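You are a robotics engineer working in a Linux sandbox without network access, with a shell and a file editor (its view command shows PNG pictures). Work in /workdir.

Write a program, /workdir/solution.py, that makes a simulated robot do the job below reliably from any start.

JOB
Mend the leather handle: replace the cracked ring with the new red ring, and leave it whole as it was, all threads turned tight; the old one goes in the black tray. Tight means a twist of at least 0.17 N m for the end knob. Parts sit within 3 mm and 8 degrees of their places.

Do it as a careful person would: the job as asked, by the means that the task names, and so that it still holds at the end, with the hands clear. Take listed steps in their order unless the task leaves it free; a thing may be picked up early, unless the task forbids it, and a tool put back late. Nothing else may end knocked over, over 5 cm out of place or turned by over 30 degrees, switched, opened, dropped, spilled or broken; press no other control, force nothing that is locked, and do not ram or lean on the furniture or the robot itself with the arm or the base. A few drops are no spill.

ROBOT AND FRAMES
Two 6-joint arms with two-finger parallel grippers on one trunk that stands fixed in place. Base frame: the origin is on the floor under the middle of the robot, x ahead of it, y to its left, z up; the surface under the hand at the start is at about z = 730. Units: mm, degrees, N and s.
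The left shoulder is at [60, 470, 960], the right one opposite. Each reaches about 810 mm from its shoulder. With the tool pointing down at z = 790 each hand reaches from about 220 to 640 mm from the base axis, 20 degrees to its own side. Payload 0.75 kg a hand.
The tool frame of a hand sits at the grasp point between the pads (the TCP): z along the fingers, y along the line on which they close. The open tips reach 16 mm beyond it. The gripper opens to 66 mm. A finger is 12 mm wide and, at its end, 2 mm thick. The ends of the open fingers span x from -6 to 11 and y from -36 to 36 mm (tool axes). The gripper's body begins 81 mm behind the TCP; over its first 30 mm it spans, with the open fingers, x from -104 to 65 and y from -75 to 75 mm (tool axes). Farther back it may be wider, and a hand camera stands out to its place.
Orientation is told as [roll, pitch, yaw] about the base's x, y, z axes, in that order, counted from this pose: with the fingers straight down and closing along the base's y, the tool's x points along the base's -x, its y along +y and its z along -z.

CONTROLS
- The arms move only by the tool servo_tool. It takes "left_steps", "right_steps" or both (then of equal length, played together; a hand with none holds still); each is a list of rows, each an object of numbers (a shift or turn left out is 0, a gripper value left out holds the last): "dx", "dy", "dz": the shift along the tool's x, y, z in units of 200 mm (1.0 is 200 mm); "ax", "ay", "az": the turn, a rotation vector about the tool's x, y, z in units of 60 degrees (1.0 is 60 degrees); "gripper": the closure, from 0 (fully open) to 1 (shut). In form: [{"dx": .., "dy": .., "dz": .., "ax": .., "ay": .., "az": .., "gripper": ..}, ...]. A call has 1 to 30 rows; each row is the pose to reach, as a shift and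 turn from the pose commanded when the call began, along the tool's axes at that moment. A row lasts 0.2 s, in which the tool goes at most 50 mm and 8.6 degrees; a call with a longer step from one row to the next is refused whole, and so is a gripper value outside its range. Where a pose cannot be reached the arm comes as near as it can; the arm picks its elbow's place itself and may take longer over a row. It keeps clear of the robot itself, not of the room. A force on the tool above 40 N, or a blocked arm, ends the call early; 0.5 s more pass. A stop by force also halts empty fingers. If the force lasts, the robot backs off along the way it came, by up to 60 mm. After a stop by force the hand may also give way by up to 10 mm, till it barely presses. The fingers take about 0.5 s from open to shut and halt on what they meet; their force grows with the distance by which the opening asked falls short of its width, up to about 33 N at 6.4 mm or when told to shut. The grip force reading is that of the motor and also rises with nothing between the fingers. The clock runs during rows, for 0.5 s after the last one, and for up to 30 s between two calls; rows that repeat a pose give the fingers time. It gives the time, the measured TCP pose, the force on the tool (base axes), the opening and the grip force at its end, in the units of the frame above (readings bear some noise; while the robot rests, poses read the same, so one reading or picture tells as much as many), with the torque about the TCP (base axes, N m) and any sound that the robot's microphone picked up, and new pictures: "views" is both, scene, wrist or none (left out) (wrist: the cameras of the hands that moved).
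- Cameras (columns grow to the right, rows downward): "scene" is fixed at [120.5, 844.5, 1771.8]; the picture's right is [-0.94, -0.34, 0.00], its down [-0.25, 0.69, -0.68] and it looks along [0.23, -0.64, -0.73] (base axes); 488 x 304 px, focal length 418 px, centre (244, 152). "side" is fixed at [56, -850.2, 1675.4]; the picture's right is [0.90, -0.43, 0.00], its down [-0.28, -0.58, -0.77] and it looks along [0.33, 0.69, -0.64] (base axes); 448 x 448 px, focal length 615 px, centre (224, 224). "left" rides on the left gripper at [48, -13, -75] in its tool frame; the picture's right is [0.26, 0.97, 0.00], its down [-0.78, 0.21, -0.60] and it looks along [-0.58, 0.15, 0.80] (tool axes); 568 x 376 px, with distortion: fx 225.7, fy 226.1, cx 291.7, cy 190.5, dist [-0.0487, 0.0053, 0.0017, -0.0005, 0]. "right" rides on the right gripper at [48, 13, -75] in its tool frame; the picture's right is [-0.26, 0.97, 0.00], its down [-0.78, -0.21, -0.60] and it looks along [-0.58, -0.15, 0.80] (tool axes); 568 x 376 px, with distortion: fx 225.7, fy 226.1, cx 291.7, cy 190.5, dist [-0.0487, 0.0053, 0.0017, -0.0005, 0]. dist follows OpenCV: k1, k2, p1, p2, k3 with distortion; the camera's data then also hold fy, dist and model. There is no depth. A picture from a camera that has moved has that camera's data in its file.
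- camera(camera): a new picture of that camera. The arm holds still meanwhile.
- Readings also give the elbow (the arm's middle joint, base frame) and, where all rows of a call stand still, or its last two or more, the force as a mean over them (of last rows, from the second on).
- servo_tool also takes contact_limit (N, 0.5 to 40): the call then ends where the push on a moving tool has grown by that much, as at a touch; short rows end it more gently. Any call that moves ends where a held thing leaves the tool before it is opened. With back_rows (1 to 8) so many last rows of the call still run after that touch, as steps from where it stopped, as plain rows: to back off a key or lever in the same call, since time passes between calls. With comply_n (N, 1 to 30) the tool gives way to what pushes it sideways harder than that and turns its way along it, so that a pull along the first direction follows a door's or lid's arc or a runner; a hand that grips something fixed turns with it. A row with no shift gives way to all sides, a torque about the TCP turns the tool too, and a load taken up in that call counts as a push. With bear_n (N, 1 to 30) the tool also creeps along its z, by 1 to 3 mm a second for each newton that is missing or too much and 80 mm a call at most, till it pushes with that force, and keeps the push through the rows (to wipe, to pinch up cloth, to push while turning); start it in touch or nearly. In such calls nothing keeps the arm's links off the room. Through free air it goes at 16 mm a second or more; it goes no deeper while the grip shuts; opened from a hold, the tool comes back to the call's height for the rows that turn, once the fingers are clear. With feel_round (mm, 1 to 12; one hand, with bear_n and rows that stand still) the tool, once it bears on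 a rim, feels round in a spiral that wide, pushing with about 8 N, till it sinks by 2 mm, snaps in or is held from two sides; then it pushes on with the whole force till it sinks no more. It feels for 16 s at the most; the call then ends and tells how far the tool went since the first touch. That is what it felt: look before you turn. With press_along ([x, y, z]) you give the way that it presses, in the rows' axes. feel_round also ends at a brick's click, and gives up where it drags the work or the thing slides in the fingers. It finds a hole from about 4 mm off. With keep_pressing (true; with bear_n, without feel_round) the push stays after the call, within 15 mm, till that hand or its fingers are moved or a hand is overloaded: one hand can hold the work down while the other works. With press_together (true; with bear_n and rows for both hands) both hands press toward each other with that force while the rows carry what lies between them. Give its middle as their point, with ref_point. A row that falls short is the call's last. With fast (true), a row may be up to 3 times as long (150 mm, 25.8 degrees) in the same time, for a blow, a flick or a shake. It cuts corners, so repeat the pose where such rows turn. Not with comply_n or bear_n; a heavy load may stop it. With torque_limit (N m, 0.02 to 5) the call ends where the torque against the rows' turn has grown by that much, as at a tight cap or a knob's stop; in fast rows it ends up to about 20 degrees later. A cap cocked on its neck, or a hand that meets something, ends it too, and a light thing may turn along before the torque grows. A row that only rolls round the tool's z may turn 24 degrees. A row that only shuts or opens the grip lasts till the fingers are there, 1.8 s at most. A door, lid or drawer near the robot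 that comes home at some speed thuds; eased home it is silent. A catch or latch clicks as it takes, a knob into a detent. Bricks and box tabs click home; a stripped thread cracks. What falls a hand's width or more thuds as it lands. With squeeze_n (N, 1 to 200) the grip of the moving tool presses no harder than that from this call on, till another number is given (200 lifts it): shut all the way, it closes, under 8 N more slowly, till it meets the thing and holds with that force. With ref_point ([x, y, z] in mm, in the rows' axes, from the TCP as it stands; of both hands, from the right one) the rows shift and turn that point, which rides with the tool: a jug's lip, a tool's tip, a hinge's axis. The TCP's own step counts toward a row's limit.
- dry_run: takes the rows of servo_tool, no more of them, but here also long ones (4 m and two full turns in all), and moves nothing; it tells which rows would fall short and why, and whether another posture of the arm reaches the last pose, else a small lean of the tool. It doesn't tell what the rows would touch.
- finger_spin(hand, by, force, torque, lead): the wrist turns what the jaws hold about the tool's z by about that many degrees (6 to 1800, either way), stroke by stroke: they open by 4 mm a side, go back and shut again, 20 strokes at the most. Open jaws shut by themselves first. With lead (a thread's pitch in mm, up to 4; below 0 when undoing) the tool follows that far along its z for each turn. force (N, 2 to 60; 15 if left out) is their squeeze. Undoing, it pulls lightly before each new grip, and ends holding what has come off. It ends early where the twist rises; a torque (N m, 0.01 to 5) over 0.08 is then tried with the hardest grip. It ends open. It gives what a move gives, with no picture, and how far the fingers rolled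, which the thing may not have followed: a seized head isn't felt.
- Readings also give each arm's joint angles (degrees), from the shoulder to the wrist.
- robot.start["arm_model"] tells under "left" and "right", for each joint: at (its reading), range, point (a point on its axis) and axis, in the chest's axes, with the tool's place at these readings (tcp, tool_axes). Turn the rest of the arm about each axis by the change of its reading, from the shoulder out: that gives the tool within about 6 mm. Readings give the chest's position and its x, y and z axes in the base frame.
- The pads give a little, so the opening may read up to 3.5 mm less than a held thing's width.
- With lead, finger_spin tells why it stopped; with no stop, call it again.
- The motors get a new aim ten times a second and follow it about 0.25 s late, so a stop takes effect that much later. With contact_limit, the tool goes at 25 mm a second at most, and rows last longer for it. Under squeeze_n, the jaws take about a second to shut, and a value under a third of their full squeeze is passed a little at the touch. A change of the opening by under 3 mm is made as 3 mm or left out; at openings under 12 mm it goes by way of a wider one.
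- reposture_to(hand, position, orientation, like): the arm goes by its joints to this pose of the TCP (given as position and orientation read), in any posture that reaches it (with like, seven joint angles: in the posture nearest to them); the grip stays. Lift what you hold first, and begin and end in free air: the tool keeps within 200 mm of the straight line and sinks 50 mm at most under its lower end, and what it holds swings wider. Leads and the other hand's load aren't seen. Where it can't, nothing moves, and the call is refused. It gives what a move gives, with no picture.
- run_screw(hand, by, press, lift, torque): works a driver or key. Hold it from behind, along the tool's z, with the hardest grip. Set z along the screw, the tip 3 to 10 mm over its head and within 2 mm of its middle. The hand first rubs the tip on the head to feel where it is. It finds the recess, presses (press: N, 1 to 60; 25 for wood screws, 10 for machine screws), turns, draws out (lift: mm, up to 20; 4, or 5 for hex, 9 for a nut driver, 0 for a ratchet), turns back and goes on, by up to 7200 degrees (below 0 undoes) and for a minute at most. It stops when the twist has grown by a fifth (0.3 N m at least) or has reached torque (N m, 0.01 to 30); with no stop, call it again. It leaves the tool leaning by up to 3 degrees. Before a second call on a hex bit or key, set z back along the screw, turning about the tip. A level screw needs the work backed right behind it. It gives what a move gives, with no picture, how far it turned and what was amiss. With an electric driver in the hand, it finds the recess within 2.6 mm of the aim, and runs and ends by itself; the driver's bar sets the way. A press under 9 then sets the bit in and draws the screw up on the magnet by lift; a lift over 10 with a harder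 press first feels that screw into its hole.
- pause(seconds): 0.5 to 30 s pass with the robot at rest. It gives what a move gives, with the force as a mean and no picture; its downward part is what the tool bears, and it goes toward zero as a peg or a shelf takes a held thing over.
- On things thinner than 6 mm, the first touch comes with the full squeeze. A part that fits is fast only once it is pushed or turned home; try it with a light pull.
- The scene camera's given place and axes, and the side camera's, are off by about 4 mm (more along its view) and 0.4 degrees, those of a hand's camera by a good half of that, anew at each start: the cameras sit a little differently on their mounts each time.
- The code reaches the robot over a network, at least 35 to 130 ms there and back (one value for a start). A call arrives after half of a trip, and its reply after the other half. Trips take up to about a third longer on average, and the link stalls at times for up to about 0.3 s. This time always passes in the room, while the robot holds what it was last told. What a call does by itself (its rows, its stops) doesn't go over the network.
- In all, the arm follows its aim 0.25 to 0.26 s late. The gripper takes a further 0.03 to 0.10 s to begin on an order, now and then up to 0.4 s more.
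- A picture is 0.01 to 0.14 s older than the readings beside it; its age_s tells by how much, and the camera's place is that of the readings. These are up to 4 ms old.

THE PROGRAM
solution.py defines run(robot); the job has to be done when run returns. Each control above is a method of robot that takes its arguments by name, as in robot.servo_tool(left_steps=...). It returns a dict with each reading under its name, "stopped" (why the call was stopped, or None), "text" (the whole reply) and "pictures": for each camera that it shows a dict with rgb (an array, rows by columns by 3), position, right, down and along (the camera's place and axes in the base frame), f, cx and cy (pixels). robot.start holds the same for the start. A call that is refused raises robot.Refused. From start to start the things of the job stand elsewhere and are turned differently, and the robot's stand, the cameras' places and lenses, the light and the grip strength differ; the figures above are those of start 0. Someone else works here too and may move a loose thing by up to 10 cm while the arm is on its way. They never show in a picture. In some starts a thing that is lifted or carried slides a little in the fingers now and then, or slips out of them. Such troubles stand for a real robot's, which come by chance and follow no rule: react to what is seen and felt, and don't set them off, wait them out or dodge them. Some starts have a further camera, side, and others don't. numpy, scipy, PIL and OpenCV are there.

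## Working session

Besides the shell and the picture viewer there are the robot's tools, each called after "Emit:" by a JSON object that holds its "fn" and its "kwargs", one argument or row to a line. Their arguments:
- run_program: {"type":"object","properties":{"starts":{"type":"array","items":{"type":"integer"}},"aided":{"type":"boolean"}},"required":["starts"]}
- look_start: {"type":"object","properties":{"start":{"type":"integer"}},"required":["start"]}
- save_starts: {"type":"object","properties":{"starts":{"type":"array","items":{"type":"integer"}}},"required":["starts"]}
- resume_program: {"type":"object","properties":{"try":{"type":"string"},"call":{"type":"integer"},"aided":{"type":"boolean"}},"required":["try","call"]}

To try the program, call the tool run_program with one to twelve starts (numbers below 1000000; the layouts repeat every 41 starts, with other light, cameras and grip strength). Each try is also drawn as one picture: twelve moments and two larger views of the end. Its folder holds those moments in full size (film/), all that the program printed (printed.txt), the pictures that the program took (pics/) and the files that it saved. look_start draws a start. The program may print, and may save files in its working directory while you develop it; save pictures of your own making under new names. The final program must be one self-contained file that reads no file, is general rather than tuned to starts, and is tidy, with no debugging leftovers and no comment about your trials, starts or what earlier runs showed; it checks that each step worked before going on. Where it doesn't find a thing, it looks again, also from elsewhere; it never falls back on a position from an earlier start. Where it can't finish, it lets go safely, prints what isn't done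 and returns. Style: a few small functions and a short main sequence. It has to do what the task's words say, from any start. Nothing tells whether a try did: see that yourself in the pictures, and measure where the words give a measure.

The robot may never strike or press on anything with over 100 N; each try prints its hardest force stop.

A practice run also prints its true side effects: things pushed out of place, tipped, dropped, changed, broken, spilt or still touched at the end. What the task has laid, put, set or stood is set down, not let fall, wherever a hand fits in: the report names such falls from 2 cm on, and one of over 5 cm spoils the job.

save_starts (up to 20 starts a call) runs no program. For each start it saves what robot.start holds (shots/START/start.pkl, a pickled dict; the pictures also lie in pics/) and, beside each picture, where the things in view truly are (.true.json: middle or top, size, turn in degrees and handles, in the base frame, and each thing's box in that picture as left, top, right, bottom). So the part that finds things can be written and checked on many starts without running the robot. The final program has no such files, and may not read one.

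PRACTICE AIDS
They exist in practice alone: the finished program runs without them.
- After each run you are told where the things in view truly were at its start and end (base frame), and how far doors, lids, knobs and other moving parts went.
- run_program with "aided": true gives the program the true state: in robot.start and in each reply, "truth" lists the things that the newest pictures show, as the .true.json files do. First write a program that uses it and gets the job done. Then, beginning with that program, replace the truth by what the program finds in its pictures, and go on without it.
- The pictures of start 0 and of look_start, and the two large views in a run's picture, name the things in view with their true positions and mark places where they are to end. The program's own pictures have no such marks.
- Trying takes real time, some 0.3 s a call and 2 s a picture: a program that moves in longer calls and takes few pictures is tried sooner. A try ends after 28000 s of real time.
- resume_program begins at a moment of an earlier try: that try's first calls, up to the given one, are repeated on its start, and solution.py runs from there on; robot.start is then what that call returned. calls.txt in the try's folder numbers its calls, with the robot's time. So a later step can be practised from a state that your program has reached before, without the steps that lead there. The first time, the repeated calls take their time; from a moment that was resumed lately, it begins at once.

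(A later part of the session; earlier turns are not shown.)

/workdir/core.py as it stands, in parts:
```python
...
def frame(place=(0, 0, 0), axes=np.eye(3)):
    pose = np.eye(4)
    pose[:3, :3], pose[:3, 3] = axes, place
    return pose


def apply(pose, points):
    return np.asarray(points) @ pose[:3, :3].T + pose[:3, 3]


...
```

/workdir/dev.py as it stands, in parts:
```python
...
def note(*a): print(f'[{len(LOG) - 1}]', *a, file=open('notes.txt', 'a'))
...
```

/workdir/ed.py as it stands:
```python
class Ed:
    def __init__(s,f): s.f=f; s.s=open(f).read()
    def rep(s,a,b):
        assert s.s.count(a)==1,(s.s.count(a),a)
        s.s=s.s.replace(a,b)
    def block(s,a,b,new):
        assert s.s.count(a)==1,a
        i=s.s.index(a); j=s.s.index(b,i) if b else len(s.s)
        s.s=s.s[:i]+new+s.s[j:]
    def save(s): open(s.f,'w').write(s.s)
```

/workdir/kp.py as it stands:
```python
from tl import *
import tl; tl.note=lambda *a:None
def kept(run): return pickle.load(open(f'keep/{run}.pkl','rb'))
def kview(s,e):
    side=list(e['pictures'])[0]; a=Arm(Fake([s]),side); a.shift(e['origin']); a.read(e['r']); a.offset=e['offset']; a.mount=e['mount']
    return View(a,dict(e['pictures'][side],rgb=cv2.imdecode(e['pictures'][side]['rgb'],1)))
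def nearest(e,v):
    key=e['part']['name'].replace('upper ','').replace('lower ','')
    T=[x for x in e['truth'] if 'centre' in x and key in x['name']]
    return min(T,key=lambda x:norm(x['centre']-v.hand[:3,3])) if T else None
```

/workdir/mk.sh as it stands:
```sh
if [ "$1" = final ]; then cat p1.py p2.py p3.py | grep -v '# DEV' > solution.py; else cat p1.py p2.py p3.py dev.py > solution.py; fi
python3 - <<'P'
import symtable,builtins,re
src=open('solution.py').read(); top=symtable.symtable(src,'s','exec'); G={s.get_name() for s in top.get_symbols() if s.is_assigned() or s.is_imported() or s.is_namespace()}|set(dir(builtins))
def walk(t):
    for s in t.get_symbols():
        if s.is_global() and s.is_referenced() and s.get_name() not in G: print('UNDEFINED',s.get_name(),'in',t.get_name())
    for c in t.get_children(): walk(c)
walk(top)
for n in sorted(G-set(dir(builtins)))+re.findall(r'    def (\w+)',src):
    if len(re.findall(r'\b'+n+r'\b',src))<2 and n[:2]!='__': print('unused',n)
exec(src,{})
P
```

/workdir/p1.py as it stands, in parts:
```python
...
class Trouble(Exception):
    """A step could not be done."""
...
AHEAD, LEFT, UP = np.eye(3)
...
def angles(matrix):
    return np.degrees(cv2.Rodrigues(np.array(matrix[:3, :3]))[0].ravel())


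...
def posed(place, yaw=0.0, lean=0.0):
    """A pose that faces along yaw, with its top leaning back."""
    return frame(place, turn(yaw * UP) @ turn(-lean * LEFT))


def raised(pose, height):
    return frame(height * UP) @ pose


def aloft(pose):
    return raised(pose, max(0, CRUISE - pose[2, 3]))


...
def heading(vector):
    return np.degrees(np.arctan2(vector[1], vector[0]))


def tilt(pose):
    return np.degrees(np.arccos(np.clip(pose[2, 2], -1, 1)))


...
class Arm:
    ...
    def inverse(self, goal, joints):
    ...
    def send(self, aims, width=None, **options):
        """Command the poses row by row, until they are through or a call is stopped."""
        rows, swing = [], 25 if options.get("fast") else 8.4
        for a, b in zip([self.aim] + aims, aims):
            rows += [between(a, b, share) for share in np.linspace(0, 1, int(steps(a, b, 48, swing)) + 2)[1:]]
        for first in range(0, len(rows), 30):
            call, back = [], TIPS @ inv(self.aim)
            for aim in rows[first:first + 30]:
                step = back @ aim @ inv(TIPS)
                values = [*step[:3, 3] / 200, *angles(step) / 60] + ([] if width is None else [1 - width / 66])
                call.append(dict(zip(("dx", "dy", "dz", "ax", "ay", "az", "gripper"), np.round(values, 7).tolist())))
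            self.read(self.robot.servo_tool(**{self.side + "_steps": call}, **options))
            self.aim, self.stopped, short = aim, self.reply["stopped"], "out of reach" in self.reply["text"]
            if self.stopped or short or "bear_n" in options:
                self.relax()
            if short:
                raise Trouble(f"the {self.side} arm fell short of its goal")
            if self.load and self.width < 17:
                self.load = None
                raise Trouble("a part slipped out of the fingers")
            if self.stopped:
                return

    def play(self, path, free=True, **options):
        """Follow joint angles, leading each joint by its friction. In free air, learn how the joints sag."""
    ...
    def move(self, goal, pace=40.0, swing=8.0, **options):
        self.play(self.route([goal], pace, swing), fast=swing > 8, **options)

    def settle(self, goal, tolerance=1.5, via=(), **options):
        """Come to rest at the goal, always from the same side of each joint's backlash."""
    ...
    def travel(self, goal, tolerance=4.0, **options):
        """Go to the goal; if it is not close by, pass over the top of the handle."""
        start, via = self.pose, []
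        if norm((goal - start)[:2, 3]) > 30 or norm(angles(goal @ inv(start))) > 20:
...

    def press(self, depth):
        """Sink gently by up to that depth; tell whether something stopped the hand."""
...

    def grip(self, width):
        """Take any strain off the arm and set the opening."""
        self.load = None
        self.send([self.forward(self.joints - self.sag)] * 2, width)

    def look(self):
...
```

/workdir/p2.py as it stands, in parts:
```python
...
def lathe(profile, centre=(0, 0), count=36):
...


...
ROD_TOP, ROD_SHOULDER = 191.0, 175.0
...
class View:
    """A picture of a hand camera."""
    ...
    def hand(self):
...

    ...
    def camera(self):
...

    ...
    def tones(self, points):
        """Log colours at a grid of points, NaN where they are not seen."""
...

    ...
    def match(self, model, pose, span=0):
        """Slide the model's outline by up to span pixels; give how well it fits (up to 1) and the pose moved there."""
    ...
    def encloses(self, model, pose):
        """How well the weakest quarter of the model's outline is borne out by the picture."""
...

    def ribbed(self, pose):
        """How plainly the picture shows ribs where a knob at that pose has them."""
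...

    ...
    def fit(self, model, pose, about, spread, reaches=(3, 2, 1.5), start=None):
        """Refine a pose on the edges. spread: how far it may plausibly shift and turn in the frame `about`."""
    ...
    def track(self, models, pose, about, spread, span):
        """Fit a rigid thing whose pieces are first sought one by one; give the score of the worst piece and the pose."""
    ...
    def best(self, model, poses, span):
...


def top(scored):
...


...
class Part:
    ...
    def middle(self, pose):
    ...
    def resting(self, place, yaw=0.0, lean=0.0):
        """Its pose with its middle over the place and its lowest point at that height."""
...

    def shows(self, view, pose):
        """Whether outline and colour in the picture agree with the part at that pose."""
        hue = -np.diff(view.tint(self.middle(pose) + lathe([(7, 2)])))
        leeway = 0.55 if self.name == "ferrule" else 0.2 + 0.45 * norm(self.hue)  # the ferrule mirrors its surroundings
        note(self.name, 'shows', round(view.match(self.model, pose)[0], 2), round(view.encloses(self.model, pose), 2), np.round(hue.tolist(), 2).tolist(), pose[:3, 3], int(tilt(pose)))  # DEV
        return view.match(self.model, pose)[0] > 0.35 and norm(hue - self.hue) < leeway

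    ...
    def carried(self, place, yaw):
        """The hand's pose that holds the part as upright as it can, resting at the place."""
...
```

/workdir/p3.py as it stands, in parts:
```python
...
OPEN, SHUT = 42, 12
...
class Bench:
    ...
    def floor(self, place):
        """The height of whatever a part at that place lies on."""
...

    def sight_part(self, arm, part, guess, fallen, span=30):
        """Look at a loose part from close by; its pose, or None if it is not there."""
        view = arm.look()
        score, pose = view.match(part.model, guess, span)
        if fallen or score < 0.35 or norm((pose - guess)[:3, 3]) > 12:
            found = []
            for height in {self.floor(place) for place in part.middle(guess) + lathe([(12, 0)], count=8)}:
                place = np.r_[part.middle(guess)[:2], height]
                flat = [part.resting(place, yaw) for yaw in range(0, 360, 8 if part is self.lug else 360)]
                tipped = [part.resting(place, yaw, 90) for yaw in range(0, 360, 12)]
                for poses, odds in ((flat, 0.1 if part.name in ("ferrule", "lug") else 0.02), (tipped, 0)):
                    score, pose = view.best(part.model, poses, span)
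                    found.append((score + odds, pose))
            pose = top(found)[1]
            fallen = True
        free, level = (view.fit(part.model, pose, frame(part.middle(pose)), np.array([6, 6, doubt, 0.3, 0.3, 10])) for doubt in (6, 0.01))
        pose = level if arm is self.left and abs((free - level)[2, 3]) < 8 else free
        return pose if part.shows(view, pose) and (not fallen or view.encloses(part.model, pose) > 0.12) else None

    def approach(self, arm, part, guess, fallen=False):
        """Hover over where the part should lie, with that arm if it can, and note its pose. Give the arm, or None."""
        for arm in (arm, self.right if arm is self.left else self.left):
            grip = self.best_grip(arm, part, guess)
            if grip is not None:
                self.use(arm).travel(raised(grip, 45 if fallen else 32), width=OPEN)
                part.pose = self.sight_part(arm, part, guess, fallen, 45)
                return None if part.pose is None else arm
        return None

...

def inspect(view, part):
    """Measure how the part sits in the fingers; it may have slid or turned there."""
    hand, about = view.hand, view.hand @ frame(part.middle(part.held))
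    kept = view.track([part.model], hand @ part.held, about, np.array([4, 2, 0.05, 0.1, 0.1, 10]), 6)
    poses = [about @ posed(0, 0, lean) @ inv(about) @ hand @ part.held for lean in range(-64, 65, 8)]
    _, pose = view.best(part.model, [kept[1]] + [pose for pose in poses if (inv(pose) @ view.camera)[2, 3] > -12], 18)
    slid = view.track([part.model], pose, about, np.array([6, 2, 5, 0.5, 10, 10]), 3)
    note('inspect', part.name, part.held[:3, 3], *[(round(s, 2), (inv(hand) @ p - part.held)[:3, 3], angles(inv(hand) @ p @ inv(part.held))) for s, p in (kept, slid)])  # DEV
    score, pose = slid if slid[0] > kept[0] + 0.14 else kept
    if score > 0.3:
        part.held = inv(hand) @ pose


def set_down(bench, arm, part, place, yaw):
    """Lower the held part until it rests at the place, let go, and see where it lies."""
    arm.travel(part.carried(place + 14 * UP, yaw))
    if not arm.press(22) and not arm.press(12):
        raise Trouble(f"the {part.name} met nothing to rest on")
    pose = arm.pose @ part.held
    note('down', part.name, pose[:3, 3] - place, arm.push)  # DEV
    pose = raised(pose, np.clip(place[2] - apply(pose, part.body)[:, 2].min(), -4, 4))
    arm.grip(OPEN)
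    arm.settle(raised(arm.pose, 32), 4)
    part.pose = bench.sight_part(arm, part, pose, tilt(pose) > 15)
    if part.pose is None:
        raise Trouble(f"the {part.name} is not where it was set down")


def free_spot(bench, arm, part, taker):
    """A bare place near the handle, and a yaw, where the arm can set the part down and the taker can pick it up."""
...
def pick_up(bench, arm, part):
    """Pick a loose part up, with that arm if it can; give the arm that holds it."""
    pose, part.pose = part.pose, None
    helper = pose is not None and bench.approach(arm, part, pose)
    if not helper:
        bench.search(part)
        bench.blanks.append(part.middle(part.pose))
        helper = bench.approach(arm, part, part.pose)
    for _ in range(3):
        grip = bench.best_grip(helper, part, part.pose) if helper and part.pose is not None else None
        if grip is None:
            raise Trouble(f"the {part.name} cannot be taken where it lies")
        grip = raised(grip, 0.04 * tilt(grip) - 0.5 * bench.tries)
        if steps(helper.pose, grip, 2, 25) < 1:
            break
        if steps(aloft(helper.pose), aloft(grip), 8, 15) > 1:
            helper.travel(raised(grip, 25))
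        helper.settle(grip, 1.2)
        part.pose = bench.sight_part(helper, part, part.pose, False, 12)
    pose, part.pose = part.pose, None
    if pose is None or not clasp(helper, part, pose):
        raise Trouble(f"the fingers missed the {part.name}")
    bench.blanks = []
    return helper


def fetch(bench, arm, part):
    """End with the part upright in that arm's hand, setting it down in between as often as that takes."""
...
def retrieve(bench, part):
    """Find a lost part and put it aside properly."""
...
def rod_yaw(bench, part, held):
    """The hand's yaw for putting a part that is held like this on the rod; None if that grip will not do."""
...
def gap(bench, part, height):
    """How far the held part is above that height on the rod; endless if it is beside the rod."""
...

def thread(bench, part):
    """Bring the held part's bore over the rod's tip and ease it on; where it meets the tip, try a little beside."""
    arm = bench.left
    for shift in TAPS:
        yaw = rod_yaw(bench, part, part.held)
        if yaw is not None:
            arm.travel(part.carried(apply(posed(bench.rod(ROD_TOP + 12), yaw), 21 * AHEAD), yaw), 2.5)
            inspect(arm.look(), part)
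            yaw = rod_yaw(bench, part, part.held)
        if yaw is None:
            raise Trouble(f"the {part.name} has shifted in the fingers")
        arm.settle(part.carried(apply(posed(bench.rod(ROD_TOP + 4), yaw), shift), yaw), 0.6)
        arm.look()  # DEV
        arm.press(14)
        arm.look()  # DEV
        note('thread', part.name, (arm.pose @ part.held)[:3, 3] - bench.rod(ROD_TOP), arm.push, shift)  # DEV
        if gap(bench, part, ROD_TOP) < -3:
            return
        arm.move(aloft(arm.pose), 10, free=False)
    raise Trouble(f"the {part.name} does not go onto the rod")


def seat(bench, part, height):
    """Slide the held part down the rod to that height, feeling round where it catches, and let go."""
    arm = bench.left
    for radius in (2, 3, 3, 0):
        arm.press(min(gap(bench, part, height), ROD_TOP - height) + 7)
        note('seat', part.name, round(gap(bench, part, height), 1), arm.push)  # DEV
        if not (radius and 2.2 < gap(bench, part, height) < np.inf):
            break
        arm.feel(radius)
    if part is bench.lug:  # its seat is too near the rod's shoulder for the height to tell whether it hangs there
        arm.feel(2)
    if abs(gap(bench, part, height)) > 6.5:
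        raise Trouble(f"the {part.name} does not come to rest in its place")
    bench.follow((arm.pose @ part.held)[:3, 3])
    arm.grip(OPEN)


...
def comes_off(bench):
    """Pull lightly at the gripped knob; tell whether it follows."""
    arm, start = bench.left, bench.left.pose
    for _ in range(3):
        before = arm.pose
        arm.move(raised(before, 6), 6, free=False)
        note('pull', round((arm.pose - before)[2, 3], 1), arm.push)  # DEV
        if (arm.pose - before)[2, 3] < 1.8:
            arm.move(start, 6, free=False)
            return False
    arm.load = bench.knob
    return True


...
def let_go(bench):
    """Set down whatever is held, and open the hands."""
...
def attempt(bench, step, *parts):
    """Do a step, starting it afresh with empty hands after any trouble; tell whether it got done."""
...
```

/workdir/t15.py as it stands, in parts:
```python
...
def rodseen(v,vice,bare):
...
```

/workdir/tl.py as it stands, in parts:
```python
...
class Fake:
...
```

```bash
cd /workdir && cat > e.py <<'E'
from kp import *
RIB=lathe([(11.3, z) for z in range(2, 10)], count=120)
def rib(v,pose,n=24):
    rays = apply(inv(pose), v.camera[:3, 3]) - RIB
    facing = np.maximum((rays * RIB)[:, :2].sum(1) / norm(rays, axis=1) / 11.3-0.3, 0)
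    t=np.nan_to_num(v.tones(apply(pose,RIB)[None])[0].mean(1)).reshape(8,-1)
    t=(t-gaussian_filter1d(t,2,axis=1,mode='wrap')).ravel()
    return abs(facing*t@np.exp(1j*n*np.arctan2(RIB[:,1],RIB[:,0])))/(facing.sum()+20)
for f in sorted(glob.glob('keep/*.pkl')):
    s,K=kept(f[5:-4]); b=Bench(Fake([s])); p=b.knob
    for e in K:
        if e.get('part',{}).get('name')=='knob' and 'sight_part' in e['where']:
            v=kview(s,e); t=nearest(e,v)
            c=v.camera; g=np.r_[t['centre'][:2],730]+np.array([3,7,0])
            out=[]
            for poses in ([p.resting(g)],[p.resting(g,y,90) for y in range(0,360,12)]):
                F=[v.match(p.model,q,30) for q in poses]; F=[(sc+0.5*v.ribbed(q),(sc,v.ribbed(q),q)) for sc,q in F]; _,(sc,r,q)=top(F)
                q=v.fit(p.model,q,frame(p.middle(q)),np.array([6,6,6,.3,.3,10]))
                out.append(f'{v.match(p.model,q)[0]:.2f} rib {v.ribbed(q):.2f}'+(f' yaw {heading(q[:3,2]):.0f} '+' '.join(f'{100*rib(v,q,n):.0f}' for n in (14,16,18,20,22,24,26,28,32)) if len(poses)>1 else ''))
            if e['i']<900: print(f[9:-4],e['i'],t['tilt'],' | '.join(out))
E
python3 e.py
```

```text
start11 159 0 0.90 rib -0.01 | 0.84 rib 0.00 yaw 165 1 1 2 1 1 1 1 0 0
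start11 487 0 0.87 rib -0.01 | 0.80 rib 0.01 yaw 167 1 1 1 1 1 1 1 0 0
start11 489 0 0.89 rib -0.03 | 0.83 rib -0.03 yaw 172 1 2 2 2 1 1 1 1 0
start12 183 0 0.88 rib 0.01 | 0.69 rib -0.01 yaw 165 1 0 0 0 1 1 1 0 1
start12 522 0 0.88 rib 0.01 | 0.82 rib 0.05 yaw 144 1 1 0 0 0 0 0 0 0
start12 524 0 0.28 rib 0.02 | 0.69 rib -0.01 yaw 141 1 1 0 0 1 1 0 0 0
start14 210 0 0.91 rib -0.01 | 0.84 rib 0.02 yaw 155 0 0 0 1 1 1 0 0 0
start14 580 0 0.91 rib -0.02 | 0.85 rib 0.02 yaw 157 0 0 1 1 1 1 0 0 0
start14 583 0 0.90 rib -0.04 | 0.84 rib -0.08 yaw 167 0 1 1 1 1 1 1 0 0
start14 607 90 0.69 rib -0.02 | 0.75 rib 0.41 yaw -80 2 7 12 10 5 1 2 2 2
start14 610 90 0.58 rib -0.03 | 0.75 rib 0.51 yaw -79 1 3 5 6 4 1 2 2 0
start14 612 90 0.47 rib -0.06 | 0.74 rib 0.35 yaw -76 1 1 1 4 5 4 3 1 1
start14 622 90 0.76 rib -0.02 | 0.85 rib 0.48 yaw -28 4 7 8 7 5 3 2 1 1
start14 624 90 0.84 rib -0.05 | 0.89 rib 0.29 yaw -29 2 3 4 4 3 2 2 1 1
start14 628 90 0.81 rib -0.07 | 0.88 rib 0.16 yaw -30 0 1 3 4 3 1 2 1 1
start14 864 90 0.88 rib -0.05 | 0.89 rib 0.30 yaw -28 2 4 4 4 3 1 1 1 1
start14 870 90 0.86 rib -0.05 | 0.89 rib 0.28 yaw -27 2 3 3 4 3 2 1 1 1
start14 872 90 0.84 rib -0.07 | 0.90 rib 0.16 yaw -29 1 1 3 4 3 2 2 1 1
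start15 133 0 0.81 rib -0.01 | 0.70 rib 0.07 yaw -8 1 1 1 1 1 0 0 0 0
start15 444 0 0.83 rib -0.00 | 0.77 rib 0.04 yaw 160 0 1 1 1 1 1 0 0 0
start15 446 0 0.82 rib 0.01 | 0.69 rib 0.00 yaw -2 1 1 1 1 1 1 1 1 0
start17 126 0 0.85 rib -0.01 | 0.72 rib 0.15 yaw 7 1 1 1 0 0 0 0 0 0
start17 463 0 0.86 rib -0.01 | 0.70 rib 0.17 yaw 9 1 0 0 0 0 0 0 0 0
start17 465 0 0.84 rib -0.01 | 0.65 rib 0.07 yaw 26 1 1 0 0 0 0 0 0 0
start19 147 0 0.86 rib -0.01 | 0.74 rib 0.10 yaw 11 1 1 1 1 0 0 0 0 0
start32 136 0 0.81 rib -0.01 | 0.71 rib 0.00 yaw 169 1 1 1 1 1 0 0 0 0
start32 480 0 0.78 rib -0.00 | 0.66 rib 0.07 yaw 155 1 1 1 1 0 0 0 0 0
start32 483 0 0.29 rib -0.02 | 0.42 rib -0.06 yaw 152 0 0 1 1 1 1 1 0 0
start33 128 0 0.82 rib -0.01 | 0.71 rib 0.07 yaw 13 1 1 1 0 0 0 0 0 0
start33 603 0 0.82 rib -0.01 | 0.66 rib 0.13 yaw 23 0 1 1 1 1 1 0 0 0
start33 605 0 0.82 rib 0.01 | 0.67 rib 0.03 yaw 23 1 1 1 0 1 1 1 1 0
```

```bash
cd /workdir && cat > t17.py <<'E'
from kp import *
from t15 import rodseen
import collections
np.set_printoptions(precision=2)
R=collections.defaultdict(list)
for f in sorted(glob.glob('keep/*.pkl')):
    s,K=kept(f[5:-4]); b=Bench(Fake([s])); seen=collections.Counter()
    for e in K:
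        if 'look<thread' not in e['where']: continue
        p=next(p for p in b.parts if p.name==e['part']['name']); v=kview(s,e); t=nearest(e,v); seen[p.name]+=1
        if t['tilt']>20 or seen[p.name]>2 or p.name=='lug': continue
        on=[x['centre'] for x in e['truth'] if 'centre' in x and 'ring' in x['name'] and 790<x['centre'][2]<900]
        if not on: continue
        T=np.array(t['centre'])-np.r_[np.mean(on,0)[:2],921]; A=posed(0,heading(v.hand[:3,0]))[:3,:3]
        held=e['part']['held']; about=v.hand@frame(p.middle(held)); sc,d=rodseen(v,e['vice'],p.seat); g='lean' if tilt(v.hand)>15 else 'up'
        for z in (0.05,0.15,0.3,1,5):
            q=v.track([p.model],v.hand@held,about,np.array([4,2,z,.1,.1,10]),6)[1]
            for nm,tip in (('vice',191*UP),('seen',d)):
                R[g,nm,z].append((p.middle(q)-e['vice'][:3,3]-tip-T)@A)
        print(f[9:-4],p.name[:5],round(sc,2),R[g,'seen',0.05][-1].round(1),R[g,'seen',5][-1].round(1))
for k in sorted(R): x=np.array(R[k]); print(k,len(x),'mean',x.mean(0),'sd',x.std(0))
E
python3 t17.py | tr -s ' '
```

```text
start11 red r 0.73 [-0.5 -0. -0.5] [ 1.7 0.2 -2.5]
start11 lower 0.79 [-1.2 0.5 0.5] [ 1.3 0.8 -1.5]
start11 lower 0.77 [-1.2 0.2 0.9] [ 2.1 0.6 -1.7]
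start11 green 0.69 [-1.5 -0. 1.4] [ 2.4 0.4 -2.4]
start11 upper 0.81 [-0.3 0.2 0.5] [ 1.6 0.5 -1.1]
start11 brown 0.78 [-0.9 0.4 0.2] [ 2.4 0.7 -2.7]
start11 ferru 0.78 [-0.4 0.7 0.1] [ 1.4 0.9 -1.4]
start11 knob 0.89 [ 0.4 0.5 -0.2] [ 0.8 0.5 -0.6]
start12 red r 0.78 [-0.1 -0.8 -0. ] [ 2.6 -0.2 -2.6]
start12 red r 0.7 [-0.8 -0.6 0.8] [ 1.4 -0.2 -1.8]
start12 lower 0.74 [ 0.8 -0.3 -1.6] [ 2.1 -0.2 -2.7]
start12 lower 0.75 [ 1.6 0. -1.7] [ 3.1 0.1 -3. ]
start12 green 0.7 [ 2.9 0.3 -2.5] [ 2.7 0.2 -2.3]
start12 upper 0.8 [ 1.2 -0.2 -1.9] [ 2.7 -0.2 -3. ]
start12 upper 0.83 [ 0.5 0.5 -1.2] [ 2.2 0.6 -2.4]
start12 brown 0.78 [ 2.1 -0.6 -2.4] [ 3.3 -0.3 -3.5]
start12 ferru 0.74 [ 0.4 -0.6 -0.6] [-1. -0.8 0.5]
start12 knob 0.86 [-0.4 -0.5 -1.2] [ 0.4 -0.4 -1.9]
start14 red r 0.76 [-0.3 0.6 0.3] [ 1.9 0.9 -1.7]
start14 red r 0.77 [0.2 0.4 0.2] [ 2.4 0.8 -1.8]
start14 lower 0.84 [-0.1 0.6 -0.3] [ 0.4 0.7 -0.8]
start14 green 0.72 [-0.1 0.3 -0.2] [ 2.6 0.9 -2.5]
start14 upper 0.82 [-1.4 0.3 0.9] [ 0.8 0.8 -1. ]
start14 upper 0.83 [-1.5 0.5 2.1] [0.7 0.8 0.3]
start14 brown 0.7 [-1. -0.1 1.1] [ 2.3 0.5 -1.8]
start14 ferru 0.8 [0.9 0.6 0.5] [0.2 0.7 1.4]
start14 ferru 0.82 [1.4 1. 0.4] [1. 1. 0.8]
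start15 red r 0.68 [ 0. 0.7 -0.1] [ 1. 0.9 -1.6]
start15 lower 0.72 [-0.4 0.4 0. ] [ 0.3 0.5 -0.8]
start15 green 0.6 [-0.9 1.1 0.7] [ 0.6 1.3 -1.6]
start15 upper 0.71 [-0.8 0.6 -0.1] [ 0.3 0.9 -1.5]
start15 brown 0.67 [-0.2 0.7 0.9] [ 1. 1. -1.]
start15 ferru 0.72 [-0.3 1.3 0.7] [ 0.5 1.5 -0.5]
start15 knob 0.85 [-0.1 0.9 0.1] [-0.2 0.9 0.3]
start15 knob 0.86 [ 0.6 0.9 -0.6] [ 0.6 0.9 -0.6]
start17 red r 0.61 [ 0.1 -0.1 1.1] [ 1.4 0.2 -0.8]
start17 lower 0.61 [0.4 0.2 0.1] [ 1.1 0.4 -1. ]
start17 green 0.68 [-0.3 0.1 -0.2] [ 1. 0.4 -2.3]
start17 upper 0.69 [0.2 0.3 1. ] [ 1.4 0.5 -0.6]
start17 brown 0.75 [-0.1 0.4 0.3] [ 1.7 0.8 -2.5]
start17 ferru 0.67 [-0.8 0.2 1. ] [-0.3 0.3 0.3]
start17 ferru 0.65 [-0.3 0.2 1.2] [-0.1 0.3 0.8]
start17 knob 0.82 [ 1.2 0.1 -0.5] [ 0.2 -0.1 1.4]
start32 red r 0.64 [-0.4 -0.9 -1.2] [-0.3 -0.8 -1.4]
start32 lower 0.6 [-0.3 -0.6 -1.5] [-0. -0.6 -1.8]
start32 green 0.65 [ 0.6 -0.4 -1.1] [ 1. -0.3 -1.7]
start32 upper 0.75 [-0.7 -0.3 -0.3] [-0.2 -0.2 -1. ]
start32 brown 0.83 [-0.6 0.4 0.8] [ 0.3 0.6 -0.7]
start32 ferru 0.67 [ 0. 0.3 -1.1] [-0.4 0.2 -0.5]
start32 knob 0.8 [ 1.7 0.1 -1.7] [ 0.6 -0.2 -0.1]
start32 knob 0.84 [ 1.9 0.1 -2.2] [ 0.8 -0.1 -0.5]
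start33 red r 0.55 [-1. 0.9 1.2] [ 1. 1.2 -1.6]
start33 lower 0.66 [-0.8 0.5 -0.1] [-0.1 0.7 -1.1]
start33 green 0.59 [ 0.4 0.8 -0.6] [ 1.5 1. -2.3]
start33 green 0.64 [-0.6 1.1 -0.2] [ 0.6 1.4 -1.9]
start33 upper 0.58 [-0.8 1.1 0.7] [ 0.2 1.3 -0.6]
start33 upper 0.7 [-0.7 0.3 0.1] [ 0.3 0.6 -1.1]
start33 brown 0.81 [-0.2 1.5 1.3] [ 1. 1.8 -1.4]
start33 ferru 0.69 [-1. 0.8 2.4] [-0.3 1. 1.4]
start33 knob 0.85 [0.8 1.4 0.1] [0.7 1.3 0.2]
start33 knob 0.86 [-1.2 0.5 2.9] [ 0.3 1. -0.4]
('lean', 'seen', 0.05) 27 mean [ 0.02 0.15 -0.17] sd [1.11 0.46 1.13]
('lean', 'seen', 0.15) 27 mean [ 0.08 0.16 -0.23] sd [1.1 0.47 1.12]
('lean', 'seen', 0.3) 27 mean [ 0.3 0.2 -0.42] sd [1.03 0.46 1.09]
('lean', 'seen', 1) 27 mean [ 1.45 0.35 -1.41] sd [0.89 0.47 1.1 ]
('lean', 'seen', 5) 27 mean [ 1.68 0.38 -1.62] sd [1. 0.48 1.21]
('lean', 'vice', 0.05) 27 mean [-0.23 -0.25 -0.17] sd [1.04 1.08 1.13]
('lean', 'vice', 0.15) 27 mean [-0.18 -0.24 -0.23] sd [1.03 1.09 1.12]
('lean', 'vice', 0.3) 27 mean [ 0.05 -0.2 -0.42] sd [0.95 1.1 1.09]
('lean', 'vice', 1) 27 mean [ 1.19 -0.05 -1.41] sd [0.92 1.11 1.1 ]
('lean', 'vice', 5) 27 mean [ 1.43 -0.02 -1.63] sd [1.06 1.12 1.21]
('up', 'seen', 0.05) 34 mean [-0.14 0.46 0.15] sd [0.73 0.54 1.07]
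('up', 'seen', 0.15) 34 mean [-0.1 0.47 0.1 ] sd [0.71 0.55 1.05]
('up', 'seen', 0.3) 34 mean [-0.01 0.48 -0.04] sd [0.61 0.56 0.95]
('up', 'seen', 1) 34 mean [ 0.43 0.59 -0.7 ] sd [0.54 0.61 0.87]
('up', 'seen', 5) 34 mean [ 0.52 0.61 -0.84] sd [0.57 0.63 0.95]
('up', 'vice', 0.05) 34 mean [0.18 0.05 0.15] sd [0.83 0.9 1.07]
('up', 'vice', 0.15) 34 mean [0.22 0.07 0.1 ] sd [0.82 0.9 1.05]
('up', 'vice', 0.3) 34 mean [ 0.31 0.08 -0.04] sd [0.75 0.94 0.95]
('up', 'vice', 1) 34 mean [ 0.75 0.19 -0.7 ] sd [0.65 1. 0.87]
('up', 'vice', 5) 34 mean [ 0.84 0.21 -0.84] sd [0.66 1.01 0.95]
```

```bash
cd /workdir && python3 - <<'E'
from ed import Ed
e=Ed('p1.py')
e.rep('''        rows, swing = [], 25 if options.get("fast") else 8.4
''','''        rows, swing, holding = [], 25 if options.get("fast") else 8.4, width is None and self.width > 17
''')
e.rep('''            if self.load and self.width < 17:
''','''            if (holding or self.load) and self.width < 17:
''')
e.rep('''    def grip(self, width):
        """Take''','''    def rub(self, centre, radius):
        """Spiral round a pose a little too low to be reached, so that what is held sinks in where it can."""
        spiral = np.interp(range(30), (0, 26, 29), (0, radius, 0)) * 1j ** (np.arange(30) / 2)
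        self.play([self.inverse(frame((z.real, z.imag, 0)) @ centre, self.joints) for z in spiral], free=False)

    def grip(self, width):
        """Take''')
e.save()
e=Ed('p2.py')
e.rep('''    def shows(self, view, pose):''','''    def rating(self, view, pose, span=0):
        """Like View.match. The knob's outline says little about which way up it is; its ribs do."""
        score, pose = view.match(self.model, pose, span)
        return score + (0.5 * view.ribbed(pose) if self.name == "knob" else 0), pose

    def locate(self, view, poses, span):
        """The best of these poses, moved to where the picture shows the part, and its score."""
        _, pose = top(self.rating(view, pose, span) for pose in poses)
        free, level = (view.fit(self.model, pose, frame(self.middle(pose)), np.array([6, 6, doubt, 0.3, 0.3, 10])) for doubt in (6, 0.01))
        trusted = view.arm.side == "left" and abs((free - level)[2, 3]) < 8  # the left arm knows its height well
        return max(self.rating(view, pose)[0] for pose in (free, level)), level if trusted else free

    def shows(self, view, pose):''')
e.save()
e=Ed('p3.py')
e.block('    def sight_part(self','    def approach(','''    def sight_part(self, arm, part, guess, fallen, span=30):
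        """Look at a loose part from close by; its pose, or None if it is not there."""
        view = arm.look()
        score, pose = part.locate(view, [guess], span)
        fallen = fallen or score < 0.45 or norm((pose - guess)[:3, 3]) > 12
        if fallen or part is self.knob:
            found = []
            for height in {self.floor(place) for place in part.middle(guess) + lathe([(12, 0)], count=8)}:
                place = np.r_[part.middle(guess)[:2], height]
                flat = [part.resting(place, yaw) for yaw in range(0, 360, 8 if part is self.lug else 360)]
                tipped = [part.resting(place, yaw, 90) for yaw in range(0, 360, 12)]
                for poses, odds in ((flat, 0.02 if "ring" in part.name else 0.08), (tipped, 0)):
                    score, pose = part.locate(view, poses, span)
                    found.append((score + odds, pose))
            note('ways', [round(s, 2) for s, _ in found])  # DEV
            pose = top(found)[1]
        return pose if part.shows(view, pose) and (not fallen or view.encloses(part.model, pose) > 0.12) else None

''')
e.block('def inspect(view','def set_down(','''def inspect(view, part):
    """Measure how the part sits in the fingers; it may have slid or turned there, but hardly sideways."""
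    def credit(pose):
        return part.rating(view, pose)[0] - 0.03 * max(0, abs(part.middle(inv(hand) @ pose)[1]) - 1.5)

    hand, about = view.hand, view.hand @ frame(part.middle(part.held))
    _, kept = view.track([part.model], hand @ part.held, about, np.array([4, 2, 0.3, 0.1, 0.1, 10]), 6)
    poses = [about @ posed(0, 0, lean) @ inv(about) @ hand @ part.held for lean in range(-64, 65, 8)]
    _, pose = view.best(part.model, [kept] + [pose for pose in poses if (inv(pose) @ view.camera)[2, 3] > -12], 18)
    _, slid = view.track([part.model], pose, about, np.array([6, 2, 5, 0.5, 10, 10]), 3)
    note('inspect', part.name, part.held[:3, 3], *[(round(credit(p), 2), (inv(hand) @ p - part.held)[:3, 3], angles(inv(hand) @ p @ inv(part.held))) for p in (kept, slid)])  # DEV
    pose = slid if credit(slid) > credit(kept) + 0.14 else kept
    if credit(pose) > 0.3:
        part.held = inv(hand) @ pose


''')
e.block('def thread(bench','def seat(','''def aim(bench, part, shift):
    """Look at the held part and the rod's tip together; give the hand's pose that sets the part on the tip."""
    arm, yaw = bench.left, rod_yaw(bench, part, part.held)
    if yaw is not None:
        arm.travel(part.carried(apply(posed(bench.rod(ROD_TOP + 12), yaw), 21 * AHEAD), yaw), 2.5)
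        view = arm.look()
        inspect(view, part)
        yaw = rod_yaw(bench, part, part.held)
    if yaw is None:
        raise Trouble(f"the {part.name} has shifted in the fingers")
    rod = [(lathe([(3, part.seat), (3, ROD_TOP - 1), (2.2, ROD_TOP)]), [lathe([(3, part.seat)])])]
    score, start = view.match(rod, bench.vice, 7)
    seen = view.fit(rod, bench.vice, frame(bench.rod(ROD_TOP)), np.array([1, 1, 0.05, 0.3, 0.3, 0.05]), (2, 1.5), start)
    tip = apply(seen if score > 0.55 else bench.vice, ROD_TOP * UP)
    note('rod', round(score, 2), apply(seen, ROD_TOP * UP) - bench.rod(ROD_TOP))  # DEV
    return part.carried(apply(posed(tip, yaw), (*shift, 0)), yaw)


def thread(bench, part):
    """Bring the held part's bore over the rod's tip and ease it on."""
    arm = bench.left
    for shift in ((0, 0), (-2, 0), (2, 0), (0, 2), (0, -2)):
        pose = aim(bench, part, shift)
        arm.settle(raised(pose, 4), 0.6)
        arm.press(14)
        note('thread', part.name, (arm.pose - pose)[:3, 3], arm.push, shift)  # DEV
        if -3.5 < gap(bench, part, ROD_TOP) < 10:
            arm.rub(raised(pose, -5), 4)
            arm.press(8)
            note('rubbed', part.name, (arm.pose - pose)[:3, 3], arm.push)  # DEV
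        if gap(bench, part, ROD_TOP) < -3:
            return
        arm.move(aloft(arm.pose), 10, free=False)
    raise Trouble(f"the {part.name} does not go onto the rod")


''')
e.block('TAPS =','TURNS =','')
e.rep('arm.move(raised(before, 6), 6, free=False)','arm.move(raised(before, 8), 6, free=False)')
e.save()
E
bash mk.sh; cat > t18.py <<'E'
# replay sight_part on kept pictures
from kp import *
import time
bad=n=0
for f in sorted(glob.glob(f'keep/{sys.argv[1]}*.pkl')):
    s,K=kept(f[5:-4]); b=Bench(Fake([s])); o=[]
    for e in K:
        if 'sight_part' not in e['where'] or 'pick_up' in e['where'].split('<')[2]: continue
        p=next(p for p in b.parts if p.name==e['part']['name']); v=kview(s,e); t=nearest(e,v)
        if t is None or norm(t['centre']-v.hand[:3,3])>75: continue
        b.vice=e['vice']; b.spares,b.bin=e['trays']; v.arm.look=lambda:v; N=[]; tl.note=lambda *a:N.append(a)
        g=frame([*v.hand[:2,3],b.floor(v.hand[:3,3])]); q=b.sight_part(v.arm,p,g,True,45); n+=1
        w=N[0][1]; m=max(w[::2])-max(w[1::2]); m*=1 if t['tilt']%180<20 else -1
        if q is None or m<0.07 or t['tilt']%180>20: o.append(f"{e['i']} {e['side'][0]} {p.name[:7]} T{t['tilt']} {'None' if q is None else int(tilt(q))} {np.round(w,2).tolist()}"); bad+=q is None or m<0
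    print(f[5:-4],' | '.join(o))
print(bad,n)
E
time python3 t18.py 019
```

```text
UNDEFINED scored in top
unused say
unused things
019_start11 210 l upper c T0 0 [0.55, 0.54] | 250 l cracked T0 0 [0.89, 0.85] | 255 r cracked T0 None [0.13, 0.13] | 291 r cracked T0 0 [0.74, 0.73]
019_start12 237 l upper c T0 0 [0.57, 0.56] | 265 l lower c T0 0 [0.61, 0.55] | 308 r cracked T0 0 [0.81, 0.75] | 367 l lower c T0 0 [0.6, 0.57] | 401 l green r T0 0 [0.96, 0.89] | 422 l upper c T0 0 [0.6, 0.53] | 456 l brown r T0 0 [0.97, 0.9]
019_start14 314 l cracked T0 0 [0.9, 0.85] | 607 l knob T90 89 [0.75, 0.96, 0.76, 0.96] | 610 l knob T90 89 [0.66, 1.01, 0.66, 1.01] | 622 l knob T90 90 [0.84, 1.08] | 624 l knob T90 90 [0.9, 1.03] | 864 l knob T90 90 [0.93, 1.04] | 870 l knob T90 90 [0.91, 1.03] | 1094 l knob T90 90 [0.94, 1.04] | 1099 l knob T90 90 [0.93, 1.01] | 1326 l knob T90 90 [0.92, 1.02] | 1332 l knob T90 90 [0.92, 1.04]
019_start15 231 l cracked T0 0 [0.9, 0.84] | 253 r cracked T0 0 [0.79, 0.78]
019_start17 
019_start19 293 r cracked T0 89 [0.3, 0.64] | 320 r cracked T0 89 [0.35, 0.61] | 369 r cracked T0 90 [0.27, 0.5]
019_start32 235 l cracked T0 0 [0.83, 0.81]
019_start33 233 r cracked T0 89 [0.34, 0.78]
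5 172
real	0m48.497s
user	0m48.708s
sys	0m0.280s
```

```bash
cd /workdir && python3 - <<'E'
from ed import Ed
e=Ed('p2.py')
e.rep('''        _, pose = top(self.rating(view, pose, span) for pose in poses)
''','''        _, pose = top(self.rating(view, pose, span) for pose in self.facing(view, poses) or poses)
''')
e.rep('''    def locate(self, view''','''    def facing(self, view, poses):
        """Leave out poses that turn the bore's mouth from the camera: they look just like their mirror images."""
        return [pose for pose in poses if self.name == "knob" or (inv(pose) @ view.camera)[2, 3] > -12]

    def locate(self, view''')
e.save()
e=Ed('p3.py')
e.rep("[kept] + [pose for pose in poses if (inv(pose) @ view.camera)[2, 3] > -12], 18)","[kept] + part.facing(view, poses), 18)")
e.rep("part.pose = self.sight_part(arm, part, guess, fallen, 45)","part.pose = self.sight_part(arm, part, guess, fallen, 45 if arm is self.left else 75)")
e.save()
E
sed -i "s/g,True,45)/g,True,45 if e['side']=='left' else 75)/" t18.py; python3 t18.py 019; cat > t19.py <<'E'
# replay inspect on kept pictures
from kp import *
for f in sorted(glob.glob(f'keep/{sys.argv[1]}*.pkl')):
    s,K=kept(f[5:-4]); b=Bench(Fake([s])); o=[]
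    for e in K:
        if 'sight_part' in e['where'] or 'part' not in e: continue
        p=next(p for p in b.parts if p.name==e['part']['name']); v=kview(s,e); t=nearest(e,v); N=[]; tl.note=lambda *a:N.append(a)
        p.held=e['part']['held']; inspect(v,p); k,sl=N[0][3:5]
        if sl[0]>k[0]+0.05 or k[0]<.4: o.append(f"{e['i']} {p.name[:5]} T{t['tilt']} {k[0]} {sl[0]} {sl[2][1]:.0f}")
    print(f[5:-4],' | '.join(o))
E
python3 t19.py 019
```

```text
019_start11 255 r cracked T0 None [0.07, 0.12]
019_start12 
019_start14 607 l knob T90 89 [0.75, 0.96, 0.76, 0.96] | 610 l knob T90 89 [0.66, 1.01, 0.66, 1.01] | 622 l knob T90 90 [0.84, 1.08] | 624 l knob T90 90 [0.9, 1.03] | 864 l knob T90 90 [0.93, 1.04] | 870 l knob T90 90 [0.91, 1.03] | 1094 l knob T90 90 [0.94, 1.04] | 1099 l knob T90 90 [0.93, 1.01] | 1326 l knob T90 90 [0.92, 1.02] | 1332 l knob T90 90 [0.92, 1.04]
019_start15 
019_start17 
019_start19 243 r cracked T0 None [0.18, 0.23] | 270 r cracked T0 89 [0.07, 0.48] | 293 r cracked T0 None [0.12, 0.24] | 320 r cracked T0 None [0.12, 0.18] | 369 r cracked T0 None [0.27, 0.26]
019_start32 
019_start33 233 r cracked T0 89 [0.34, 0.46]
7 172
019_start11 325 lower T1 0.63 0.71 -0 | 338 lower T1 0.61 0.7 0 | 357 green T1 0.81 0.93 2 | 379 upper T1 0.66 0.72 -1 | 403 brown T0 0.84 0.91 -0
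019_start12 343 red r T0 0.82 0.91 -2 | 353 red r T0 0.81 0.91 0 | 484 ferru T1 0.39 0.37 -3
019_start14 441 upper T0 0.65 0.75 -1 | 454 upper T1 0.64 0.72 -1 | 507 ferru T1 0.31 0.33 0 | 646 knob T90 0.74 0.8 6 | 723 knob T90 0.73 0.79 7 | 771 knob T90 0.71 0.77 6 | 786 knob T91 0.75 0.82 6
019_start15 312 green T1 0.76 0.82 2 | 425 lug T6 0.39 0.68 10
019_start17 259 red r T0 0.83 0.9 -0 | 306 green T1 0.8 0.87 1 | 393 ferru T1 0.38 0.35 49 | 412 ferru T1 0.38 0.42 49
019_start19 
019_start32 461 lug T2 0.62 0.68 5
019_start33 268 red r T0 0.82 0.89 0 | 537 brown T1 0.79 0.86 3 | 623 knob T2 0.77 0.96 -4
```

```bash
cd /workdir && python3 - <<'E'
from ed import Ed
e=Ed('p2.py')
e.rep('''    def locate(self, view, poses, span):
        """The best of these poses, moved to where the picture shows the part, and its score."""
        _, pose = top(self.rating(view, pose, span) for pose in self.facing(view, poses) or poses)
''','''    def locate(self, view, poses, reach):
        """The score of the best of these poses, and that pose, moved by up to reach (mm) to where the part shows."""
        shifts = [0, *lathe([(reach / 2, 0)], count=6)]
        _, pose = top(self.rating(view, frame(shift) @ pose, reach) for pose in self.facing(view, poses) or poses for shift in shifts)
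''')
e.save()
e=Ed('p3.py')
e.rep("fallen, 45 if arm is self.left else 75)","fallen, 28 if arm is self.left else 38)")
e.rep("guess, fallen, span=30)","guess, fallen, reach=18)")
e.rep("[guess], span)","[guess], reach)")
e.rep("part.locate(view, poses, span)","part.locate(view, poses, reach)")
e.rep("part.pose, False, 12)","part.pose, False, 7)")
e.save()
E
sed -i "s/45 if e\['side'\]=='left' else 75/28 if e['side']=='left' else 38/" t18.py; time python3 t18.py 019; grep -n -B3 -A12 "^\[425\]" runs/019_start15/notes.txt | cut -c1-170; grep -A6 "^\[623\]" runs/019_start33/notes.txt | cut -c1-170
```

```text
019_start11 255 r cracked T0 None [0.22, 0.64]
019_start12 
019_start14 607 l knob T90 89 [0.75, 0.98, 0.77, 0.97] | 610 l knob T90 89 [0.66, 1.02, 0.65, 1.01] | 622 l knob T90 90 [0.81, 1.08] | 624 l knob T90 90 [0.9, 1.03] | 864 l knob T90 90 [0.93, 1.04] | 870 l knob T90 90 [0.92, 1.03] | 1094 l knob T90 90 [0.93, 1.04] | 1099 l knob T90 90 [0.93, 1.01] | 1326 l knob T90 90 [0.92, 1.03] | 1332 l knob T90 90 [0.93, 1.04]
019_start15 
019_start17 
019_start19 
019_start32 
019_start33 
1 172
155-[406] clasp lug 22.4 [-1.5 -0.3 -2.5]
156-[409] inspect lug [-1.5  0.  -2.5] (0.69, array([ 0.2, -0.5, -0. ]), array([-0. , -0. , -1.1])) (0.75, array([ 1. , -0.1, -1.6]), array([ 0.1, -1.8, -1.9]))
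157-[421] thread lug [-1.1 -1.2  0.7] -0.1 [0. 0. 0.]
158:[425] inspect lug [-1.3 -0.4 -2.5] (0.39, array([ 0.5, -0.1, -0. ]), array([-0. ,  0. , -4.1])) (0.68, array([-1.5, -0.4,  2.2]), array([-0.5,  9.7,  1.1]))
159-[433] thread lug [-1.   1.1 -7.6] 0.7 [-1.9  0.   0. ]
160-[439] seat lug 1.5 -1.0
161-[442] STEP screw_on ['knob'] 861.2
162-[444] knob shows 0.84 0.73 [0.19, 0.74] [450.3 282.3 729.4] 1
163-[446] knob shows 0.83 0.69 [0.1, 0.72] [450.  282.2 729.4] 1
164-[447] clasp knob 21.3 [-0.1 -1.3 -4.1]
165-[450] inspect knob [-0.1 -0.1 -4.1] (0.81, array([ 0.1, -0.1,  0. ]), array([0. , 0. , 0.5])) (0.82, array([ 0.1, -0.2,  1.1]), array([ 0.2, -4.1,  2.6]))
166-[462] thread knob [-1.  -0.7 -0. ] -0.7 [0. 0. 0.]
167-[465] inspect knob [ 0.1 -0.2 -4.1] (0.8, array([ 0., -0., -0.]), array([ 0. , -0. , -0.4])) (0.81, array([ 0.1, -0. ,  0.3]), array([ 0. , -1.6, -0.9]))
168-[477] thread knob [-2.2  1.2  0.1] -1.1 [-1.9  0.   0. ]
169-[480] inspect knob [ 0.1 -0.2 -4.1] (0.81, array([-0.,  0.,  0.]), array([-0. , -0. ,  0.4])) (0.8, array([5.7, 1.7, 4.9]), array([  9.3, -63.4,  14.8]))
170-[492] thread knob [ 1.6 -1.5 -5.4] -1.4 [ 1.9 -0.   0. ]
[623] inspect knob [-2.  -0.3 -4.3] (0.73, array([-1.4, -0.4, -0. ]), array([-0. , -0. , -6.8])) (0.94, array([-0.1, -0. , -2.4]), array([-0.1, -5. , -1.6]))
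[633] thread knob [-2.1  1.6  2.1] -0.6 [-1.9  0.   0. ]
[637] inspect knob [-2.2 -0.3 -6.8] (0.92, array([ 0., -0.,  0.]), array([0. , 0. , 0.6])) (0.89, array([-0.1,  0. , -0.7]), array([ 0.1,  3.1, -1.3]))
[648] thread knob [ 1.7 -1.3 -4.3] -1.1 [ 1.9 -0.   0. ]
[650] seat knob 0.7 0.5
[655] clasp knob 21.9 [-1.   1.1 -2.9]
[656] wind -180 1979 0.04 0.08 [-2.4, 0.4, 1.0] 
real	2m38.110s
user	2m37.885s
sys	0m0.563s
```

```bash
cd /workdir && python3 - <<'E'
from ed import Ed
e=Ed('p3.py')
e.block("    hand, about = view.hand, view.hand @ frame(part.middle(part.held))","def set_down(",'''    hand, about = view.hand, view.hand @ frame(part.middle(part.held))
    kept, slid = (view.track([part.model], hand @ part.held, about, np.array([4, 2, doubt, 0.1, 0.1, 10]), 6)[1] for doubt in (0.3, 5))
    poses = [about @ posed(0, 0, lean) @ inv(about) @ hand @ part.held for lean in range(-64, 65, 8)]
    _, pose = view.best(part.model, [kept] + part.facing(view, poses), 18)
    _, turned = view.track([part.model], pose, about, np.array([6, 2, 5, 0.5, 10, 10]), 3)
    note('inspect', part.name, part.held[:3, 3], *[(round(float(credit(p)), 2), (inv(hand) @ p - part.held)[:3, 3].round(1).tolist(), angles(inv(hand) @ p @ inv(part.held)).round().tolist()) for p in (kept, slid, turned)])  # DEV
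    score, pose = top((credit(pose) - odds, pose) for pose, odds in ((kept, 0), (slid, 0.13), (turned, 0.18)))
    if score > 0.25:
        part.held = inv(hand) @ pose


''')
e.save()
E
cat > x1.py <<'E'


def trials(bench, part):
    arm = bench.left
    for shift in ((1.8, 0), (-2.2, 0), (0.5, 2), (0, -2)):
        for variant in range(4):
            if not arm.load:
                fetch(bench, arm, part)
            try:
                pose = aim(bench, part, shift)
                arm.settle(raised(pose, 4), 0.9)
                arm.press(14)
                first = (arm.pose - pose)[:3, 3] @ posed(0, arm.yaw)[:3, :3]
                if gap(bench, part, ROD_TOP) > -3:
                    back = apply(posed(0, arm.yaw), -AHEAD)
                    if variant == 0: arm.rub(raised(pose, -2), 4)
                    if variant == 1: arm.rub(frame(back) @ raised(pose, -5), 4)
                    if variant == 2: arm.rub(frame(back) @ raised(pose, -4), 6.5)
                    if variant == 3: arm.rub(frame(2 * back) @ raised(pose, -8), 6.5)
                    second = (arm.pose - pose)[:3, 3] @ posed(0, arm.yaw)[:3, :3]
                    arm.press(8)
                    note('TRIAL', part.name, shift, variant, first, second, (arm.pose - pose)[:3, 3] @ posed(0, arm.yaw)[:3, :3], 'OK' if gap(bench, part, ROD_TOP) < -3 else 'FAIL')
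                else:
                    note('TRIAL', part.name, shift, variant, first, 'DIRECT')
                arm.move(aloft(arm.pose), 10, free=False)
            except Trouble as trouble:
                note('TROUBLE', trouble)
                let_go(bench)
    let_go(bench)


def tumble(bench, part):
    """Let the part fall from the hand, and bring it back upright."""
    arm = bench.left
    fetch(bench, arm, part)
    place, yaw = free_spot(bench, arm, part, arm)
    arm.travel(posed(place + 75 * UP, yaw, tilt(arm.pose) + (38 if tilt(arm.pose) < 10 else -38)))
    arm.grip(OPEN)
    retrieve(bench, part)
    note('TUMBLED', part.name, int(tilt(part.pose)))


def main(robot):
    bench = Bench(robot)
    for step in [(Bench.survey,), (unscrew, bench.knob), (trials, bench.knob), (tumble, bench.knob), (tumble, bench.knob), (take_off, bench.lug), (trials, bench.lug),
                 (take_off, bench.stack[1]), (take_off, bench.stack[2]), (trials, bench.stack[2]), (tumble, bench.stack[1]), (tumble, bench.lug)]:
        if not attempt(bench, *step):
            break
E
cat p1.py p2.py p3.py x1.py dev.py > solution.py; sed -i 's/k,sl=N\[0\]\[3:5\]/k,sl,tu=N[0][3:6]/; s/if sl\[0\]>k\[0\]+0.05 or k\[0\]<.4/if max(sl[0]-.13,tu[0]-.18)>k[0]-0.03 or k[0]<.4/; s/{sl\[0\]} {sl\[2\]\[1\]:.0f}/{sl[0]} {tu[0]} {tu[2][1]}/' t19.py; python3 t19.py 019
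```

```text
019_start11 357 green T1 0.81 0.94 0.93 2.0
019_start12 484 ferru T1 0.39 0.35 0.37 -3.0
019_start14 507 ferru T1 0.31 0.34 0.33 0.0
019_start15 425 lug T6 0.39 0.63 0.68 10.0
019_start17 393 ferru T1 0.38 0.41 0.35 49.0 | 412 ferru T1 0.38 0.4 0.42 49.0
019_start19 
019_start32 
019_start33 623 knob T2 0.77 0.96 0.96 -4.0
```

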